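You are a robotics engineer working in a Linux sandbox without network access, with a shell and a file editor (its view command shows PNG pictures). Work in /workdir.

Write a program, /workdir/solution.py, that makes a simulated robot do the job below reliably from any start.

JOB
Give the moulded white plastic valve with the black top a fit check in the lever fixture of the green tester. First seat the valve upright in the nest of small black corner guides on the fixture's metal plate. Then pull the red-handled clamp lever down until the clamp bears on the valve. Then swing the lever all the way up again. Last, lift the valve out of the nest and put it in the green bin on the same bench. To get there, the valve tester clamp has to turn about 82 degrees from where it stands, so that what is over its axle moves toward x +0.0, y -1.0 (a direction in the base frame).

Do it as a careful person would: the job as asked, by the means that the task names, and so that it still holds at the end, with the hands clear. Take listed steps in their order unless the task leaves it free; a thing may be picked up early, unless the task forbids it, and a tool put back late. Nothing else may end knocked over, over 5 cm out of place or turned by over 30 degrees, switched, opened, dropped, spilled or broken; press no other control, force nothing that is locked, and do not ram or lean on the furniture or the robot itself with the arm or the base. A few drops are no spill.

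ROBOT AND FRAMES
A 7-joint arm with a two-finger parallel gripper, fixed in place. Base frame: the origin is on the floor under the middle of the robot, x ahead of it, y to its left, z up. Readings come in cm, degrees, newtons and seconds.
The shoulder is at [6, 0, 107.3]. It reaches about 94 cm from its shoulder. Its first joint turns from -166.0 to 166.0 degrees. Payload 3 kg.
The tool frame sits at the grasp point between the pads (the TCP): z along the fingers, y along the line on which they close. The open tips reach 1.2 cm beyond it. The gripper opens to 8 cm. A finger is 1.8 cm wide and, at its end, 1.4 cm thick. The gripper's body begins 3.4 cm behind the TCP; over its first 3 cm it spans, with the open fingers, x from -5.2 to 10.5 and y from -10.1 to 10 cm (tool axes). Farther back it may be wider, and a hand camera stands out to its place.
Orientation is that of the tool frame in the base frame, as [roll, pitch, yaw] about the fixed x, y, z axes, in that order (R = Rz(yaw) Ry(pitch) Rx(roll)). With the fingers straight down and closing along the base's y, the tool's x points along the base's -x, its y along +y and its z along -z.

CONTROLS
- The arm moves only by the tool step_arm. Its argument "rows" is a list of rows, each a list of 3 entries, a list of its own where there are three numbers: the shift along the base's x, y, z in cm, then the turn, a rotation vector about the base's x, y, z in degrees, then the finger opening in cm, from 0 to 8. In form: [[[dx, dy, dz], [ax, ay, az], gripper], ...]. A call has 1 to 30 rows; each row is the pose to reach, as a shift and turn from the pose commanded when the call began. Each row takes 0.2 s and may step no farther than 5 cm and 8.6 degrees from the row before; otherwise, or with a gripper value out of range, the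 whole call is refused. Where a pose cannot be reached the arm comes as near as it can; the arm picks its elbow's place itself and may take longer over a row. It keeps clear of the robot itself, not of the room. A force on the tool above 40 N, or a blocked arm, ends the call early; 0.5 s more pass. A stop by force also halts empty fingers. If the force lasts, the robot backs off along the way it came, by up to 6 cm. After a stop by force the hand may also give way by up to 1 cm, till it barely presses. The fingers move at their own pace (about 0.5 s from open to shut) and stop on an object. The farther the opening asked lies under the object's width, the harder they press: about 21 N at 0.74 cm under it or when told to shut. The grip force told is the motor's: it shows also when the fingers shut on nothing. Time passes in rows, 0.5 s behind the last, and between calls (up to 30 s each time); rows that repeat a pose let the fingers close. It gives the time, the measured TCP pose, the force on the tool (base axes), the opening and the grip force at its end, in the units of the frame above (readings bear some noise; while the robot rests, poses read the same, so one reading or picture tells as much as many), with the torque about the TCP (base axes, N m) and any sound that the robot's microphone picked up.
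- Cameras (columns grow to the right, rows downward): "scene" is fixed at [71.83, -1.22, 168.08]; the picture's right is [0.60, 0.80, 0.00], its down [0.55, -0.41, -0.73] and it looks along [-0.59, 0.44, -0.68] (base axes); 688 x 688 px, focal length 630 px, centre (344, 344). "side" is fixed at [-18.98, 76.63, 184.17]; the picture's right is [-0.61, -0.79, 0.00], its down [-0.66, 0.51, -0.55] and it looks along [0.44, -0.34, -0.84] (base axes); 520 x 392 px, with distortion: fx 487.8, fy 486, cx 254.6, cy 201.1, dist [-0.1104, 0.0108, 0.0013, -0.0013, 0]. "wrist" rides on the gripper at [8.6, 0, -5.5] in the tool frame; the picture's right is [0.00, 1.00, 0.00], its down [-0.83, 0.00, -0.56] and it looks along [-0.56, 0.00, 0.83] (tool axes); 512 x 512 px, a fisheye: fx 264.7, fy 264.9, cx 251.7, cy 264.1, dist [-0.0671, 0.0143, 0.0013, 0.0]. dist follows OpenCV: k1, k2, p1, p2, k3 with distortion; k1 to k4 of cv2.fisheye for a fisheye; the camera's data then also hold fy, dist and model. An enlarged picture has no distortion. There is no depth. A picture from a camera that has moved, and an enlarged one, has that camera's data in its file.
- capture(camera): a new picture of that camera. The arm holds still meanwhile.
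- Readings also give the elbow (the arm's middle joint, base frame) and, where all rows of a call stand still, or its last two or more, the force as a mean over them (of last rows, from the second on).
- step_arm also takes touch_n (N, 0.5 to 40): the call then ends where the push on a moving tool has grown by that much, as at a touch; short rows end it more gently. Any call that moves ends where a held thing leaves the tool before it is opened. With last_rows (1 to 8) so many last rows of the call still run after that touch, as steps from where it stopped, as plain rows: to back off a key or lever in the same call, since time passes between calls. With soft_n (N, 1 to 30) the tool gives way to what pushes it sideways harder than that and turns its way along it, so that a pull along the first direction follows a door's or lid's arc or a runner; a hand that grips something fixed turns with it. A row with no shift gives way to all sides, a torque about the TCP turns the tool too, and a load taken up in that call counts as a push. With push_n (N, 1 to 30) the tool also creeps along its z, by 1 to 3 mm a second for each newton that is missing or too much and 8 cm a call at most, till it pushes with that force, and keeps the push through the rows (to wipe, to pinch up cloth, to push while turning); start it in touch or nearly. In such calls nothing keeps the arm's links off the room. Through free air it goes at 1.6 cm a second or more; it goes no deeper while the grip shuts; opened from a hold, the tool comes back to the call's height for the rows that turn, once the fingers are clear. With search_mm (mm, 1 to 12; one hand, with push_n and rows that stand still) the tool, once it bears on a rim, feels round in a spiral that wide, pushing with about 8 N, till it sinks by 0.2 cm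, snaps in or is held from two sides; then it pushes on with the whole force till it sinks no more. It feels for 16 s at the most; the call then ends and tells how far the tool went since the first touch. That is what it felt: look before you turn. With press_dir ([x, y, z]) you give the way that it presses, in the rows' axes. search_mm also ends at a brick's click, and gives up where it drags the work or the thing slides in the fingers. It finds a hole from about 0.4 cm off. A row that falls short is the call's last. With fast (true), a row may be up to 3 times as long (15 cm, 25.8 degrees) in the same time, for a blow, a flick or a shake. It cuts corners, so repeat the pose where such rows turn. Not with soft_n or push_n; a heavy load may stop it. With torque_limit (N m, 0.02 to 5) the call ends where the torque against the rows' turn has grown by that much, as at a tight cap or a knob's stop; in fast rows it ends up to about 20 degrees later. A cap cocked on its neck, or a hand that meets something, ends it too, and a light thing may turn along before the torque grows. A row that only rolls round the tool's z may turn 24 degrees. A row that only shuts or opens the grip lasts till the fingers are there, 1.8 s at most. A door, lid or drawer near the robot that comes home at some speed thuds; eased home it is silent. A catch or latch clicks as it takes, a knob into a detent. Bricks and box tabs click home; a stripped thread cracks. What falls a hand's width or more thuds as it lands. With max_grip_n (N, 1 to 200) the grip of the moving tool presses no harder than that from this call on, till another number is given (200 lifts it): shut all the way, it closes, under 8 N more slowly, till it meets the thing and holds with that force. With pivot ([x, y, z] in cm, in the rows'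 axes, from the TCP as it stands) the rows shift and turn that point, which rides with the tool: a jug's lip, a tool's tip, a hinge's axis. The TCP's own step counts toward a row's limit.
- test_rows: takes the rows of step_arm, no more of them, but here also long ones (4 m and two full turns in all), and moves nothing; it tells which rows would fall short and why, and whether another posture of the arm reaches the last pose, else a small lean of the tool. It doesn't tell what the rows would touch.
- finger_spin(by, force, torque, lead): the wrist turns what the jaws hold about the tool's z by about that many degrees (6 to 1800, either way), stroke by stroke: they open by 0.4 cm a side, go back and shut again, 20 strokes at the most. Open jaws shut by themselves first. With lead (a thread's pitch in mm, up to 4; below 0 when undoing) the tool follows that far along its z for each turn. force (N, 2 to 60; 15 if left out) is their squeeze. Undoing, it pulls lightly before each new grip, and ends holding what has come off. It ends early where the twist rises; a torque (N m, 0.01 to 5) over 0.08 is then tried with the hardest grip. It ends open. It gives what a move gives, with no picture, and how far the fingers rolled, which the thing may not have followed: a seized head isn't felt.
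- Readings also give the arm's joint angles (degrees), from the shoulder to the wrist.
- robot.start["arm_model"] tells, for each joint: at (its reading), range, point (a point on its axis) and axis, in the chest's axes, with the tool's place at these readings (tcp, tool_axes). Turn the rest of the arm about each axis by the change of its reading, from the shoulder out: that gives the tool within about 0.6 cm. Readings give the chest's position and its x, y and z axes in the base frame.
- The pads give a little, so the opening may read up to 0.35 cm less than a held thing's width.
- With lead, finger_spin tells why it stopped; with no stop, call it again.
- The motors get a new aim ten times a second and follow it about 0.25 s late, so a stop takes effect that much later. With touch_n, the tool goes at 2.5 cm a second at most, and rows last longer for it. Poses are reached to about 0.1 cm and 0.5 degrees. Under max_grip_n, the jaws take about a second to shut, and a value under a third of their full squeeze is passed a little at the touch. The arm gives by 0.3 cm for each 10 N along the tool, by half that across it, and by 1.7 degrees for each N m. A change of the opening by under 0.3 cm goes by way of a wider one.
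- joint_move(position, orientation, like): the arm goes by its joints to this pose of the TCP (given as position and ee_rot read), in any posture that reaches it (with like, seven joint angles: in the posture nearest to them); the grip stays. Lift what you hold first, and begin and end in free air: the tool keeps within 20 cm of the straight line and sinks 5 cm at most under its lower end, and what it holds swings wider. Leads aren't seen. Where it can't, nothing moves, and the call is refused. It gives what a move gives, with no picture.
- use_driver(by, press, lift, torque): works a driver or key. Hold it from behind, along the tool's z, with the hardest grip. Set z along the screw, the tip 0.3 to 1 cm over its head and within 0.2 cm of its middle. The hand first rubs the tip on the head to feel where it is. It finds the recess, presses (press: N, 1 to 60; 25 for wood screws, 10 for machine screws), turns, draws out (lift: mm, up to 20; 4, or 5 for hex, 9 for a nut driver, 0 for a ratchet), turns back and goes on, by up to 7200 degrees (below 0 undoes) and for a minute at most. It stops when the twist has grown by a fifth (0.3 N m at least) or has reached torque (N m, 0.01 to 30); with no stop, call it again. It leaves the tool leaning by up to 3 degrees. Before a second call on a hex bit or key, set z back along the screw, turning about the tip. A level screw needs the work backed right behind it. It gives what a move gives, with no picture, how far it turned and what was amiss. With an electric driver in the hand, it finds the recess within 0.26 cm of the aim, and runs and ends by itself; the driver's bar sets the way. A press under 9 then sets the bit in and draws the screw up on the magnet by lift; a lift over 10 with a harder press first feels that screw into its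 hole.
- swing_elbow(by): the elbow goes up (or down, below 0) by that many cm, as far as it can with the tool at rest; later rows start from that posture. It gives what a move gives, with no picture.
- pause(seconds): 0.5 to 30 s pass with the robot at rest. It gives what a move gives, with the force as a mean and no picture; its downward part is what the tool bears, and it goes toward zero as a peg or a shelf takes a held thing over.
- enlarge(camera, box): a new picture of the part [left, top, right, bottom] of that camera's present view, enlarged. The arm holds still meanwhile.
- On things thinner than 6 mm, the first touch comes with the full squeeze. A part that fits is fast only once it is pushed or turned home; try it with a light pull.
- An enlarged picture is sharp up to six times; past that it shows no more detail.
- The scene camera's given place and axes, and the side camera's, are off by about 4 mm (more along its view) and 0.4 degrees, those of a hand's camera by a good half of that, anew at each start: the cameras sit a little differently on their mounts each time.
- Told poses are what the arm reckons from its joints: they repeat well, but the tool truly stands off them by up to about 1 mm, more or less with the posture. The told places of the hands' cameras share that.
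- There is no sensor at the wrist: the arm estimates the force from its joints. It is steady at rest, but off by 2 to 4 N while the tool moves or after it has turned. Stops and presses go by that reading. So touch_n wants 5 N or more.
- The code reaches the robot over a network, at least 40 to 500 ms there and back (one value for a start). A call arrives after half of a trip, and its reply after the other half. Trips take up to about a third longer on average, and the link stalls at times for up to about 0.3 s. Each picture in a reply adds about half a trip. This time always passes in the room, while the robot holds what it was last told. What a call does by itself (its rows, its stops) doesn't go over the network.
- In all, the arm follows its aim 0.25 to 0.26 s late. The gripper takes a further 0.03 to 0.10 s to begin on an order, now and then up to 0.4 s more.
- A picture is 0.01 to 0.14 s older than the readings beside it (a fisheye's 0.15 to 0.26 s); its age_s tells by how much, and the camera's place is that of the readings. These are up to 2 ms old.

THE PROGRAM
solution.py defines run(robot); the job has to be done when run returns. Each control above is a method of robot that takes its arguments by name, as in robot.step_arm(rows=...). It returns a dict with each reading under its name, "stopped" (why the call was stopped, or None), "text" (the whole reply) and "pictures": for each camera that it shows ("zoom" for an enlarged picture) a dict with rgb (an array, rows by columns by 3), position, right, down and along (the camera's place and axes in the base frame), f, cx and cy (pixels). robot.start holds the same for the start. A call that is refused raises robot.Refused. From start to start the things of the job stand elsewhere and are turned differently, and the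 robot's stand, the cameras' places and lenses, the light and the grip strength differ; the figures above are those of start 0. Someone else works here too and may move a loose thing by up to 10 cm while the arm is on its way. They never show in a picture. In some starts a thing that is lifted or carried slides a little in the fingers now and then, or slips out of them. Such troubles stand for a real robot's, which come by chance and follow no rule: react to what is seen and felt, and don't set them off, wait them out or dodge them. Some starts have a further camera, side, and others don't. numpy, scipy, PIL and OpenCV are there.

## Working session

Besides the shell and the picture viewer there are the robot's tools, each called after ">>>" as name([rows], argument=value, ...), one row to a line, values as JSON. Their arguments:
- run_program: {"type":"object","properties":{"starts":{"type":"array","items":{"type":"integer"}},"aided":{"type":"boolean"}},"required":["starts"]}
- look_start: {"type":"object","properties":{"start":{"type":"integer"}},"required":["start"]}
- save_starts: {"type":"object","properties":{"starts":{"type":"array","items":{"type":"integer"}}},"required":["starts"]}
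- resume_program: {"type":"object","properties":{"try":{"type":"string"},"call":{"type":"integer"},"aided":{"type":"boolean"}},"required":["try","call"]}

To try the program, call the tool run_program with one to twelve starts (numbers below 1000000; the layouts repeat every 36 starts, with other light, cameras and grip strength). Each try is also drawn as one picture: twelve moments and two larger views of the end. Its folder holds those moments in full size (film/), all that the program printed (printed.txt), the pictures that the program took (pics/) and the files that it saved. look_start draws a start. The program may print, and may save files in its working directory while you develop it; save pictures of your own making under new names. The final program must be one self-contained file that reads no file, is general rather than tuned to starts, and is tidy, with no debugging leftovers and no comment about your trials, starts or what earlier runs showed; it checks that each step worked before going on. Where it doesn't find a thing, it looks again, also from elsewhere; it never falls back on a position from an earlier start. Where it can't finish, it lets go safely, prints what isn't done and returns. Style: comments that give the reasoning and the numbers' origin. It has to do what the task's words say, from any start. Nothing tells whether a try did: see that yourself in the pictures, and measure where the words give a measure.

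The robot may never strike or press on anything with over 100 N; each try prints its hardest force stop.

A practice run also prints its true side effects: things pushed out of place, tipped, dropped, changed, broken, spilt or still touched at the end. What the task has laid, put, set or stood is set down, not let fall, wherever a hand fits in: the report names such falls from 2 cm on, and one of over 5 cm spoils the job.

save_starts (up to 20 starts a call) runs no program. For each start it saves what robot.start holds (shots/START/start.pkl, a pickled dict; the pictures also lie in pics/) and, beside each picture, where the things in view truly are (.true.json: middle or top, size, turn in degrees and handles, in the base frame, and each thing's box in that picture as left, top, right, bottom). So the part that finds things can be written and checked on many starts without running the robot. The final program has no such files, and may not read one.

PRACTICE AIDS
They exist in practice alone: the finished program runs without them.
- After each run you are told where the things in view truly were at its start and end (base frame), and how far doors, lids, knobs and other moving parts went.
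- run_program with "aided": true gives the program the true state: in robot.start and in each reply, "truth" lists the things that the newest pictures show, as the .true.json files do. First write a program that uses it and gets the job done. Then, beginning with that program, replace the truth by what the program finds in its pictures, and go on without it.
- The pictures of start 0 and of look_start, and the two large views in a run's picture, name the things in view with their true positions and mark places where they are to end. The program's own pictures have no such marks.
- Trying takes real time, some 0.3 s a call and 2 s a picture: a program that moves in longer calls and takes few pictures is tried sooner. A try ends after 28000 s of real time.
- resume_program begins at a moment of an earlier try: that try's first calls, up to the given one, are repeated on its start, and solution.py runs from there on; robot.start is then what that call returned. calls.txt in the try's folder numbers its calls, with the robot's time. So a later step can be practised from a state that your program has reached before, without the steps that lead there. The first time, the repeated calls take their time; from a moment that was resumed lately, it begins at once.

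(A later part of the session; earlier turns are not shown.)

>>> run_program(starts=[199051,909607,951137,95656,174506,739741,739187,535568,160252,166810,12921,17074])

```text
start 199051: the program ran to its end; ended at 202 s after 111 calls; force stops 0; side effects: none; picture: runs/043_start199051/film.png
truly, at the start (base frame, cm): solenoid valve middle [11.2, 43.1, 88.3], turned -31.0 degrees; valve tester nest top [15.0, 63.0, 87.0], turned 0.0 degrees; valve tester clamp middle [15.0, 69.5, 106.8], turned to 85.0 degrees (shut -3.0, open 85.0); parts bin middle [47.4, 43.9, 88.0], turned -9.0 degrees; hose cuff middle [1.0, 32.4, 87.7], turned 90.0 degrees; solder station middle [-35.0, 67.2, 91.8], turned 0.0 degrees; solder station heat knob middle [-39.8, 59.0, 87.8], turned to 0.0 degrees (shut 0.0, open 270.0); valve tester left sealing cup middle [8.0, 63.0, 88.7], slid to -0.0 (shut 0.0, open 2.6)
truly, at the end (base frame, cm): solenoid valve middle [47.7, 43.8, 88.6], turned -9.0 degrees; valve tester nest top [15.0, 63.0, 87.0], turned 0.0 degrees; valve tester clamp middle [15.0, 69.5, 106.8], turned to 85.0 degrees (shut -3.0, open 85.0); parts bin middle [47.4, 43.9, 88.0], turned -9.0 degrees; valve tester start button middle [47.3, 55.4, 95.0], slid to -0.0 (shut 0.0, open 0.4); valve tester air dial middle [39.5, 54.9, 95.0], turned to 0.0 degrees (shut 0.0, open 120.0); valve tester power switch middle [31.7, 54.9, 95.0], turned to 90.0 degrees (shut 0.0, open 90.0)
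truly, parts that move: valve tester clamp turns from -3 (shut) to 85 (open) degrees: 85 at the start, -0.7 to 85 on the way, 85 at the end; solder station heat knob turns from 0 (shut) to 270 (open) degrees: 0 at the start, 0 to 0 on the way, 0 at the end; valve tester left sealing cup slides from 0 (shut) to 26 (open) mm: -0 at the start, -0 to -0 on the way, -0 at the end; valve tester power switch turns from 0 (shut) to 90 (open) degrees: 90 at the start, 90 to 90 on the way, 90 at the end; valve tester right sealing cup slides from 0 (shut) to 26 (open) mm: -0 at the start, -0 to -0 on the way, -0 at the end; valve tester air dial turns from 0 (shut) to 120 (open) degrees: 0 at the start, 0 to 0 on the way, 0 at the end; valve tester start button slides from 0 (shut) to 4 (open) mm: -0 at the start, -0 to -0 on the way, -0 at the end; valve bench top drawer slides from 0 (shut) to 382 (open) mm: 0 at the start, 0 to 0 on the way, 0 at the end

start 909607: the program ran to its end; ended at 228 s after 117 calls; force stops 0; side effects: none; picture: runs/043_start909607/film.png
truly, at the start (base frame, cm): solenoid valve middle [4.0, 47.3, 88.3], turned -25.0 degrees; valve tester nest top [20.0, 68.0, 87.0], turned 0.0 degrees; valve tester clamp middle [20.0, 74.5, 106.8], turned to 85.0 degrees (shut -3.0, open 85.0); parts bin middle [67.3, 52.0, 88.0], turned 150.0 degrees
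truly, at the end (base frame, cm): solenoid valve middle [67.8, 52.1, 88.6], turned -10.0 degrees; valve tester nest top [20.0, 68.0, 87.0], turned 0.0 degrees; valve tester clamp middle [20.0, 74.5, 106.8], turned to 85.0 degrees (shut -3.0, open 85.0); parts bin middle [67.3, 52.0, 88.0], turned 150.0 degrees; valve tester start button middle [52.3, 60.4, 95.0], slid to -0.0 (shut 0.0, open 0.4); valve tester air dial middle [44.5, 59.9, 95.0], turned to 0.0 degrees (shut 0.0, open 120.0); valve tester power switch middle [36.7, 59.9, 95.0], turned to 90.0 degrees (shut 0.0, open 90.0); valve tester right sealing cup middle [27.0, 68.0, 88.7], slid to -0.0 (shut 0.0, open 2.6)
truly, parts that move: valve tester clamp turns from -3 (shut) to 85 (open) degrees: 85 at the start, -0.7 to 85 on the way, 85 at the end; valve tester power switch turns from 0 (shut) to 90 (open) degrees: 90 at the start, 90 to 90 on the way, 90 at the end; valve tester air dial turns from 0 (shut) to 120 (open) degrees: 0 at the start, 0 to 0 on the way, 0 at the end; valve tester start button slides from 0 (shut) to 4 (open) mm: -0 at the start, -0 to -0 on the way, -0 at the end; valve tester right sealing cup slides from 0 (shut) to 26 (open) mm: -0 at the start, -0 to -0 on the way, -0 at the end; valve tester left sealing cup slides from 0 (shut) to 26 (open) mm: -0 at the start, -0 to -0 on the way, -0 at the end; valve bench top drawer slides from 0 (shut) to 382 (open) mm: 0 at the start, 0 to 0 on the way, 0 at the end; solder station heat knob turns from 0 (shut) to 270 (open) degrees: 0 at the start, 0 to 0 on the way, 0 at the end

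start 951137: the program ran to its end; ended at 204 s after 103 calls; force stops 0; side effects: none; picture: runs/043_start951137/film.png
truly, at the start (base frame, cm): solenoid valve middle [22.1, 29.3, 88.3], turned -20.0 degrees; valve tester nest top [20.0, 63.0, 87.0], turned 0.0 degrees; valve tester clamp middle [20.0, 69.5, 106.8], turned to 85.0 degrees (shut -3.0, open 85.0); parts bin middle [39.8, 45.1, 88.0], turned 3.0 degrees; hose cuff middle [12.0, 38.0, 87.7], turned 90.0 degrees
truly, at the end (base frame, cm): solenoid valve middle [40.1, 45.0, 88.6], turned -177.0 degrees; valve tester nest top [20.0, 63.0, 87.0], turned 0.0 degrees; valve tester clamp middle [20.0, 69.5, 106.8], turned to 85.0 degrees (shut -3.0, open 85.0); parts bin middle [39.8, 45.1, 88.0], turned 3.0 degrees; valve tester power switch middle [36.7, 54.9, 95.0], turned to 90.0 degrees (shut 0.0, open 90.0); valve tester air dial middle [44.5, 54.9, 95.0], turned to 0.0 degrees (shut 0.0, open 120.0); hose cuff middle [12.0, 38.0, 87.7], turned 90.0 degrees; valve tester start button middle [52.3, 55.4, 95.0], slid to -0.0 (shut 0.0, open 0.4); valve tester right sealing cup middle [27.0, 63.0, 88.7], slid to -0.0 (shut 0.0, open 2.6); valve tester left sealing cup middle [13.0, 63.0, 88.7], slid to -0.0 (shut 0.0, open 2.6)
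truly, parts that move: valve tester clamp turns from -3 (shut) to 85 (open) degrees: 85 at the start, -0.7 to 85 on the way, 85 at the end; valve tester power switch turns from 0 (shut) to 90 (open) degrees: 90 at the start, 90 to 90 on the way, 90 at the end; valve tester air dial turns from 0 (shut) to 120 (open) degrees: 0 at the start, 0 to 0 on the way, 0 at the end; valve tester right sealing cup slides from 0 (shut) to 26 (open) mm: -0 at the start, -0 to -0 on the way, -0 at the end; valve tester left sealing cup slides from 0 (shut) to 26 (open) mm: -0 at the start, -0 to -0 on the way, -0 at the end; valve tester start button slides from 0 (shut) to 4 (open) mm: -0 at the start, -0 to -0 on the way, -0 at the end; valve bench top drawer slides from 0 (shut) to 382 (open) mm: 0 at the start, 0 to 0 on the way, 0 at the end; valve bench middle drawer slides from 0 (shut) to 382 (open) mm: 0 at the start, 0 to 0 on the way, 0 at the end

start 95656: the program ran to its end; ended at 192 s after 110 calls; force stops 0; side effects: none; picture: runs/043_start95656/film.png
truly, at the start (base frame, cm): solenoid valve middle [33.2, 20.6, 88.3], turned -129.0 degrees; valve tester nest top [62.2, 26.9, 87.0], turned -45.0 degrees; valve tester clamp middle [66.8, 31.4, 106.8], turned to 85.0 degrees (shut -3.0, open 85.0); parts bin middle [49.6, 3.0, 88.0], turned -95.0 degrees
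truly, at the end (base frame, cm): solenoid valve middle [49.4, 2.4, 88.6], turned -94.0 degrees; valve tester nest top [62.2, 26.9, 87.0], turned -45.0 degrees; valve tester clamp middle [66.8, 31.4, 106.8], turned to 85.0 degrees (shut -3.0, open 85.0); parts bin middle [49.6, 3.0, 88.0], turned -95.0 degrees; valve tester power switch middle [68.3, 9.3, 95.0], turned to 90.0 degrees (shut 0.0, open 90.0); valve tester air dial middle [73.8, 3.8, 95.0], turned to 0.0 degrees (shut 0.0, open 120.0); hose cuff middle [38.6, 15.1, 87.7], turned 45.0 degrees; valve tester start button middle [79.7, -1.4, 95.0], slid to -0.0 (shut 0.0, open 0.4); valve tester right sealing cup middle [67.2, 21.9, 88.7], slid to -0.0 (shut 0.0, open 2.6); valve tester left sealing cup middle [57.3, 31.8, 88.7], slid to -0.0 (shut 0.0, open 2.6)
truly, parts that move: valve tester clamp turns from -3 (shut) to 85 (open) degrees: 85 at the start, -0.7 to 85 on the way, 85 at the end; valve tester power switch turns from 0 (shut) to 90 (open) degrees: 90 at the start, 90 to 90 on the way, 90 at the end; valve tester air dial turns from 0 (shut) to 120 (open) degrees: 0 at the start, 0 to 0 on the way, 0 at the end; valve tester start button slides from 0 (shut) to 4 (open) mm: -0 at the start, -0 to -0 on the way, -0 at the end; valve tester right sealing cup slides from 0 (shut) to 26 (open) mm: -0 at the start, -0 to -0 on the way, -0 at the end; valve tester left sealing cup slides from 0 (shut) to 26 (open) mm: -0 at the start, -0 to -0 on the way, -0 at the end; solder station heat knob turns from 0 (shut) to 270 (open) degrees: 0 at the start, 0 to 0 on the way, 0 at the end

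start 174506: the program ran to its end; ended at 224 s after 134 calls; force stops 0; side effects: none; picture: runs/043_start174506/film.png
truly, at the start (base frame, cm): solenoid valve middle [17.3, 29.1, 88.3], turned 15.0 degrees; valve tester nest top [20.0, 63.0, 87.0], turned 0.0 degrees; valve tester clamp middle [20.0, 69.5, 106.8], turned to 85.0 degrees (shut -3.0, open 85.0); parts bin middle [56.3, 43.6, 88.0], turned 57.0 degrees
truly, at the end (base frame, cm): solenoid valve middle [56.3, 43.4, 88.6], turned 137.0 degrees; valve tester nest top [20.0, 63.0, 87.0], turned 0.0 degrees; valve tester clamp middle [20.0, 69.5, 106.8], turned to 85.0 degrees (shut -3.0, open 85.0); parts bin middle [56.3, 43.6, 88.0], turned 57.0 degrees; valve tester start button middle [52.3, 55.4, 95.0], slid to -0.0 (shut 0.0, open 0.4); valve tester air dial middle [44.5, 54.9, 95.0], turned to 0.0 degrees (shut 0.0, open 120.0); valve tester power switch middle [36.7, 54.9, 95.0], turned to 90.0 degrees (shut 0.0, open 90.0)
truly, parts that move: valve tester clamp turns from -3 (shut) to 85 (open) degrees: 85 at the start, -0.7 to 85 on the way, 85 at the end; valve tester power switch turns from 0 (shut) to 90 (open) degrees: 90 at the start, 90 to 90 on the way, 90 at the end; valve tester air dial turns from 0 (shut) to 120 (open) degrees: 0 at the start, 0 to 0 on the way, 0 at the end; valve tester start button slides from 0 (shut) to 4 (open) mm: -0 at the start, -0 to -0 on the way, -0 at the end; valve tester right sealing cup slides from 0 (shut) to 26 (open) mm: -0 at the start, -0 to -0 on the way, -0 at the end; valve tester left sealing cup slides from 0 (shut) to 26 (open) mm: -0 at the start, -0 to -0 on the way, -0 at the end; valve bench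 top drawer slides from 0 (shut) to 382 (open) mm: 0 at the start, 0 to 0 on the way, 0 at the end; valve bench middle drawer slides from 0 (shut) to 382 (open) mm: 0 at the start, 0 to 0 on the way, 0 at the end

start 739741: the program ran to its end; ended at 204 s after 97 calls; force stops 0; side effects: none; picture: runs/043_start739741/film.png
truly, at the start (base frame, cm): solenoid valve middle [0.5, 32.4, 88.3], turned 87.0 degrees; valve tester nest top [15.0, 63.0, 87.0], turned 0.0 degrees; valve tester clamp middle [15.0, 69.5, 106.8], turned to 85.0 degrees (shut -3.0, open 85.0); parts bin middle [32.4, 38.1, 88.0], turned -12.0 degrees; parts bin middle [9.7, 88.5, 149.2], turned -1.0 degrees; valve tester left sealing cup middle [8.0, 63.0, 88.7], slid to -0.0 (shut 0.0, open 2.6)
truly, at the end (base frame, cm): solenoid valve middle [32.0, 37.9, 88.6], turned -12.0 degrees; valve tester nest top [15.0, 63.0, 87.0], turned 0.0 degrees; valve tester clamp middle [15.0, 69.5, 106.8], turned to 85.0 degrees (shut -3.0, open 85.0); parts bin middle [32.4, 38.1, 88.0], turned -13.0 degrees; valve tester power switch middle [31.7, 54.9, 95.0], turned to 90.0 degrees (shut 0.0, open 90.0); valve tester air dial middle [39.5, 54.9, 95.0], turned to 0.0 degrees (shut 0.0, open 120.0); hose cuff middle [6.3, 38.0, 87.7], turned 90.0 degrees; valve tester start button middle [47.3, 55.4, 95.0], slid to -0.0 (shut 0.0, open 0.4); valve tester left sealing cup middle [8.0, 63.0, 88.7], slid to -0.0 (shut 0.0, open 2.6)
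truly, parts that move: valve tester clamp turns from -3 (shut) to 85 (open) degrees: 85 at the start, -0.7 to 85 on the way, 85 at the end; valve tester left sealing cup slides from 0 (shut) to 26 (open) mm: -0 at the start, -0 to -0 on the way, -0 at the end; valve tester power switch turns from 0 (shut) to 90 (open) degrees: 90 at the start, 90 to 90 on the way, 90 at the end; valve tester air dial turns from 0 (shut) to 120 (open) degrees: 0 at the start, 0 to 0 on the way, 0 at the end; valve tester right sealing cup slides from 0 (shut) to 26 (open) mm: -0 at the start, -0 to -0 on the way, -0 at the end; valve tester start button slides from 0 (shut) to 4 (open) mm: -0 at the start, -0 to -0 on the way, -0 at the end; valve bench top drawer slides from 0 (shut) to 382 (open) mm: 0 at the start, 0 to 0 on the way, 0 at the end; solder station heat knob turns from 0 (shut) to 270 (open) degrees: 0 at the start, 0 to 0 on the way, 0 at the end

start 739187: the program ran to its end; ended at 207 s after 112 calls; force stops 0; side effects: none; picture: runs/043_start739187/film.png
truly, at the start (base frame, cm): solenoid valve middle [10.8, 29.6, 88.3], turned 161.0 degrees; valve tester nest top [15.0, 63.0, 87.0], turned 0.0 degrees; valve tester clamp middle [15.0, 69.5, 106.8], turned to 85.0 degrees (shut -3.0, open 85.0); parts bin middle [51.5, 35.4, 88.0], turned 111.0 degrees; water strainer middle [28.4, 82.2, 148.5], turned -3.0 degrees; valve tester power switch middle [31.7, 54.9, 95.0], turned to 90.0 degrees (shut 0.0, open 90.0)
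truly, at the end (base frame, cm): solenoid valve middle [51.3, 35.4, 88.6], turned -69.0 degrees; valve tester nest top [15.0, 63.0, 87.0], turned 0.0 degrees; valve tester clamp middle [15.0, 69.5, 106.8], turned to 85.0 degrees (shut -3.0, open 85.0); parts bin middle [51.5, 35.4, 88.0], turned 111.0 degrees; valve tester start button middle [47.3, 55.4, 95.0], slid to -0.0 (shut 0.0, open 0.4); valve tester air dial middle [39.5, 54.9, 95.0], turned to 0.0 degrees (shut 0.0, open 120.0); valve tester power switch middle [31.7, 54.9, 95.0], turned to 90.0 degrees (shut 0.0, open 90.0); valve tester right sealing cup middle [22.0, 63.0, 88.7], slid to -0.0 (shut 0.0, open 2.6)
truly, parts that move: valve tester clamp turns from -3 (shut) to 85 (open) degrees: 85 at the start, -0.7 to 85 on the way, 85 at the end; valve tester power switch turns from 0 (shut) to 90 (open) degrees: 90 at the start, 90 to 90 on the way, 90 at the end; valve tester air dial turns from 0 (shut) to 120 (open) degrees: 0 at the start, 0 to 0 on the way, 0 at the end; valve tester start button slides from 0 (shut) to 4 (open) mm: -0 at the start, -0 to -0 on the way, -0 at the end; valve tester right sealing cup slides from 0 (shut) to 26 (open) mm: -0 at the start, -0 to -0 on the way, -0 at the end; valve tester left sealing cup slides from 0 (shut) to 26 (open) mm: -0 at the start, -0 to -0 on the way, -0 at the end; valve bench top drawer slides from 0 (shut) to 382 (open) mm: 0 at the start, 0 to 0 on the way, 0 at the end; valve bench middle drawer slides from 0 (shut) to 382 (open) mm: 0 at the start, 0 to 0 on the way, 0 at the end

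start 535568: the program ran to its end; ended at 181 s after 102 calls; force stops 0; side effects: none; picture: runs/043_start535568/film.png
truly, at the start (base frame, cm): solenoid valve middle [13.0, 31.2, 88.3], turned 165.0 degrees; valve tester nest top [20.0, 63.0, 87.0], turned 0.0 degrees; valve tester clamp middle [20.0, 69.5, 106.8], turned to 85.0 degrees (shut -3.0, open 85.0); parts bin middle [37.5, 38.1, 88.0], turned 4.0 degrees; hose cuff middle [14.4, 38.0, 87.7], turned 90.0 degrees; valve tester left sealing cup middle [13.0, 63.0, 88.7], slid to -0.0 (shut 0.0, open 2.6)
truly, at the end (base frame, cm): solenoid valve middle [37.5, 38.1, 88.6], turned -37.0 degrees; valve tester nest top [20.0, 63.0, 87.0], turned 0.0 degrees; valve tester clamp middle [20.0, 69.5, 106.8], turned to 85.0 degrees (shut -3.0, open 85.0); parts bin middle [37.5, 38.1, 88.0], turned 4.0 degrees; valve tester power switch middle [36.7, 54.9, 95.0], turned to 90.0 degrees (shut 0.0, open 90.0); valve tester air dial middle [44.5, 54.9, 95.0], turned to 0.0 degrees (shut 0.0, open 120.0); hose cuff middle [14.4, 38.0, 87.7], turned 90.0 degrees; valve tester start button middle [52.3, 55.4, 95.0], slid to -0.0 (shut 0.0, open 0.4); valve tester left sealing cup middle [13.0, 63.0, 88.7], slid to -0.0 (shut 0.0, open 2.6)
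truly, parts that move: valve tester clamp turns from -3 (shut) to 85 (open) degrees: 85 at the start, -0.8 to 85 on the way, 85 at the end; valve tester left sealing cup slides from 0 (shut) to 26 (open) mm: -0 at the start, -0 to -0 on the way, -0 at the end; valve tester power switch turns from 0 (shut) to 90 (open) degrees: 90 at the start, 90 to 90 on the way, 90 at the end; valve tester air dial turns from 0 (shut) to 120 (open) degrees: 0 at the start, 0 to 0 on the way, 0 at the end; valve tester right sealing cup slides from 0 (shut) to 26 (open) mm: -0 at the start, -0 to -0 on the way, -0 at the end; valve tester start button slides from 0 (shut) to 4 (open) mm: -0 at the start, -0 to -0 on the way, -0 at the end; valve bench top drawer slides from 0 (shut) to 382 (open) mm: 0 at the start, 0 to 0 on the way, 0 at the end; valve bench middle drawer slides from 0 (shut) to 382 (open) mm: 0 at the start, 0 to 0 on the way, 0 at the end

start 160252: the program ran to its end; ended at 229 s after 117 calls; force stops 0; side effects: none; picture: runs/043_start160252/film.png
truly, at the start (base frame, cm): solenoid valve middle [18.9, 33.0, 88.3], turned 178.0 degrees; valve tester nest top [25.0, 63.0, 87.0], turned 0.0 degrees; valve tester clamp middle [25.0, 69.5, 106.8], turned to 85.0 degrees (shut -3.0, open 85.0); parts bin middle [43.5, 38.8, 88.0], turned -164.0 degrees; valve tester power switch middle [41.7, 54.9, 95.0], turned to 90.0 degrees (shut 0.0, open 90.0)
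truly, at the end (base frame, cm): solenoid valve middle [43.2, 38.6, 88.6], turned 135.0 degrees; valve tester nest top [25.0, 63.0, 87.0], turned 0.0 degrees; valve tester clamp middle [25.0, 69.5, 106.8], turned to 85.0 degrees (shut -3.0, open 85.0); parts bin middle [43.5, 38.8, 88.0], turned -164.0 degrees; valve tester power switch middle [41.7, 54.9, 95.0], turned to 90.0 degrees (shut 0.0, open 90.0); valve tester air dial middle [49.5, 54.9, 95.0], turned to 0.0 degrees (shut 0.0, open 120.0); valve tester start button middle [57.3, 55.4, 95.0], slid to -0.0 (shut 0.0, open 0.4); valve tester right sealing cup middle [32.0, 63.0, 88.7], slid to -0.0 (shut 0.0, open 2.6); valve tester left sealing cup middle [18.0, 63.0, 88.7], slid to -0.0 (shut 0.0, open 2.6); hose cuff middle [7.1, 38.0, 87.7], turned 90.0 degrees
truly, parts that move: valve tester clamp turns from -3 (shut) to 85 (open) degrees: 85 at the start, -0.7 to 85 on the way, 85 at the end; valve tester power switch turns from 0 (shut) to 90 (open) degrees: 90 at the start, 90 to 90 on the way, 90 at the end; valve tester air dial turns from 0 (shut) to 120 (open) degrees: 0 at the start, 0 to 0 on the way, 0 at the end; valve tester start button slides from 0 (shut) to 4 (open) mm: -0 at the start, -0 to -0 on the way, -0 at the end; valve tester right sealing cup slides from 0 (shut) to 26 (open) mm: -0 at the start, -0 to -0 on the way, -0 at the end; valve tester left sealing cup slides from 0 (shut) to 26 (open) mm: -0 at the start, -0 to -0 on the way, -0 at the end; valve bench top drawer slides from 0 (shut) to 382 (open) mm: 0 at the start, 0 to 0 on the way, 0 at the end; valve bench middle drawer slides from 0 (shut) to 382 (open) mm: 0 at the start, 0 to 0 on the way, 0 at the end

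start 166810: the program ran to its end; ended at 222 s after 114 calls; force stops 0; side effects: none; picture: runs/043_start166810/film.png
truly, at the start (base frame, cm): solenoid valve middle [33.2, 36.2, 88.3], turned -155.0 degrees; valve tester nest top [25.0, 63.0, 87.0], turned 0.0 degrees; valve tester clamp middle [25.0, 69.5, 106.8], turned to 85.0 degrees (shut -3.0, open 85.0); parts bin middle [51.5, 42.9, 88.0], turned -169.0 degrees
truly, at the end (base frame, cm): solenoid valve middle [51.5, 42.7, 88.6], turned 151.0 degrees; valve tester nest top [25.0, 63.0, 87.0], turned 0.0 degrees; valve tester clamp middle [25.0, 69.5, 106.8], turned to 85.0 degrees (shut -3.0, open 85.0); parts bin middle [51.5, 42.9, 88.0], turned -169.0 degrees; valve tester start button middle [57.3, 55.4, 95.0], slid to -0.0 (shut 0.0, open 0.4); valve tester air dial middle [49.5, 54.9, 95.0], turned to 0.0 degrees (shut 0.0, open 120.0); valve tester power switch middle [41.7, 54.9, 95.0], turned to 90.0 degrees (shut 0.0, open 90.0); hose cuff middle [22.7, 38.0, 87.7], turned 90.0 degrees; valve tester right sealing cup middle [32.0, 63.0, 88.7], slid to -0.0 (shut 0.0, open 2.6)
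truly, parts that move: valve tester clamp turns from -3 (shut) to 85 (open) degrees: 85 at the start, -0.7 to 85 on the way, 85 at the end; valve tester power switch turns from 0 (shut) to 90 (open) degrees: 90 at the start, 90 to 90 on the way, 90 at the end; valve tester air dial turns from 0 (shut) to 120 (open) degrees: 0 at the start, 0 to 0 on the way, 0 at the end; valve tester right sealing cup slides from 0 (shut) to 26 (open) mm: -0 at the start, -0 to -0 on the way, -0 at the end; valve tester start button slides from 0 (shut) to 4 (open) mm: -0 at the start, -0 to -0 on the way, -0 at the end; valve tester left sealing cup slides from 0 (shut) to 26 (open) mm: -0 at the start, -0 to -0 on the way, -0 at the end; valve bench top drawer slides from 0 (shut) to 382 (open) mm: 0 at the start, 0 to 0 on the way, 0 at the end; valve bench middle drawer slides from 0 (shut) to 382 (open) mm: 0 at the start, 0 to 0 on the way, 0 at the end

start 12921: the program ran to its end; ended at 205 s after 102 calls; force stops 0; side effects: none; picture: runs/043_start12921/film.png
truly, at the start (base frame, cm): solenoid valve middle [40.7, 7.7, 88.3], turned -119.0 degrees; valve tester nest top [58.7, 23.3, 87.0], turned -45.0 degrees; valve tester clamp middle [63.3, 27.9, 106.8], turned to 85.0 degrees (shut -3.0, open 85.0); parts bin middle [61.1, -19.2, 88.0], turned -140.0 degrees
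truly, at the end (base frame, cm): solenoid valve middle [61.0, -19.6, 88.6], turned 100.0 degrees; valve tester nest top [58.7, 23.3, 87.0], turned -45.0 degrees; valve tester clamp middle [63.3, 27.9, 106.8], turned to 85.0 degrees (shut -3.0, open 85.0); parts bin middle [61.1, -19.2, 88.0], turned -140.0 degrees; valve tester start button middle [76.2, -4.9, 95.0], slid to -0.0 (shut 0.0, open 0.4); valve tester air dial middle [70.3, 0.3, 95.0], turned to 0.0 degrees (shut 0.0, open 120.0); valve tester power switch middle [64.8, 5.8, 95.0], turned to 90.0 degrees (shut 0.0, open 90.0); valve tester right sealing cup middle [63.6, 18.4, 88.7], slid to -0.0 (shut 0.0, open 2.6)
truly, parts that move: valve tester clamp turns from -3 (shut) to 85 (open) degrees: 85 at the start, -0.7 to 85 on the way, 85 at the end; valve tester power switch turns from 0 (shut) to 90 (open) degrees: 90 at the start, 90 to 90 on the way, 90 at the end; valve tester air dial turns from 0 (shut) to 120 (open) degrees: 0 at the start, 0 to 0 on the way, 0 at the end; valve tester start button slides from 0 (shut) to 4 (open) mm: -0 at the start, -0 to -0 on the way, -0 at the end; valve tester right sealing cup slides from 0 (shut) to 26 (open) mm: -0 at the start, -0 to -0 on the way, -0 at the end; valve tester left sealing cup slides from 0 (shut) to 26 (open) mm: -0 at the start, -0 to -0 on the way, -0 at the end

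start 17074: the program ran to its end; ended at 189 s after 101 calls; force stops 0; side effects: none; picture: runs/043_start17074/film.png
truly, at the start (base frame, cm): solenoid valve middle [15.7, 40.0, 88.3], turned -112.0 degrees; valve tester nest top [20.0, 68.0, 87.0], turned 0.0 degrees; valve tester clamp middle [20.0, 74.5, 106.8], turned to 85.0 degrees (shut -3.0, open 85.0); parts bin middle [56.9, 44.7, 88.0], turned -170.0 degrees; valve tester power switch middle [36.7, 59.9, 95.0], turned to 90.0 degrees (shut 0.0, open 90.0); valve tester air dial middle [44.5, 59.9, 95.0], turned to 0.0 degrees (shut 0.0, open 120.0)
truly, at the end (base frame, cm): solenoid valve middle [56.7, 44.4, 88.6], turned 130.0 degrees; valve tester nest top [20.0, 68.0, 87.0], turned 0.0 degrees; valve tester clamp middle [20.0, 74.5, 106.8], turned to 85.0 degrees (shut -3.0, open 85.0); parts bin middle [56.9, 44.7, 88.0], turned -170.0 degrees; valve tester start button middle [52.3, 60.4, 95.0], slid to -0.0 (shut 0.0, open 0.4); valve tester air dial middle [44.5, 59.9, 95.0], turned to 0.0 degrees (shut 0.0, open 120.0); valve tester power switch middle [36.7, 59.9, 95.0], turned to 90.0 degrees (shut 0.0, open 90.0); valve tester right sealing cup middle [27.0, 68.0, 88.7], slid to -0.0 (shut 0.0, open 2.6)
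truly, parts that move: valve tester clamp turns from -3 (shut) to 85 (open) degrees: 85 at the start, -0.7 to 85 on the way, 85 at the end; valve tester power switch turns from 0 (shut) to 90 (open) degrees: 90 at the start, 90 to 90 on the way, 90 at the end; valve tester air dial turns from 0 (shut) to 120 (open) degrees: 0 at the start, 0 to 0 on the way, 0 at the end; valve tester start button slides from 0 (shut) to 4 (open) mm: -0 at the start, -0 to -0 on the way, -0 at the end; valve tester right sealing cup slides from 0 (shut) to 26 (open) mm: -0 at the start, -0 to -0 on the way, -0 at the end; valve tester left sealing cup slides from 0 (shut) to 26 (open) mm: -0 at the start, -0 to -0 on the way, -0 at the end
```

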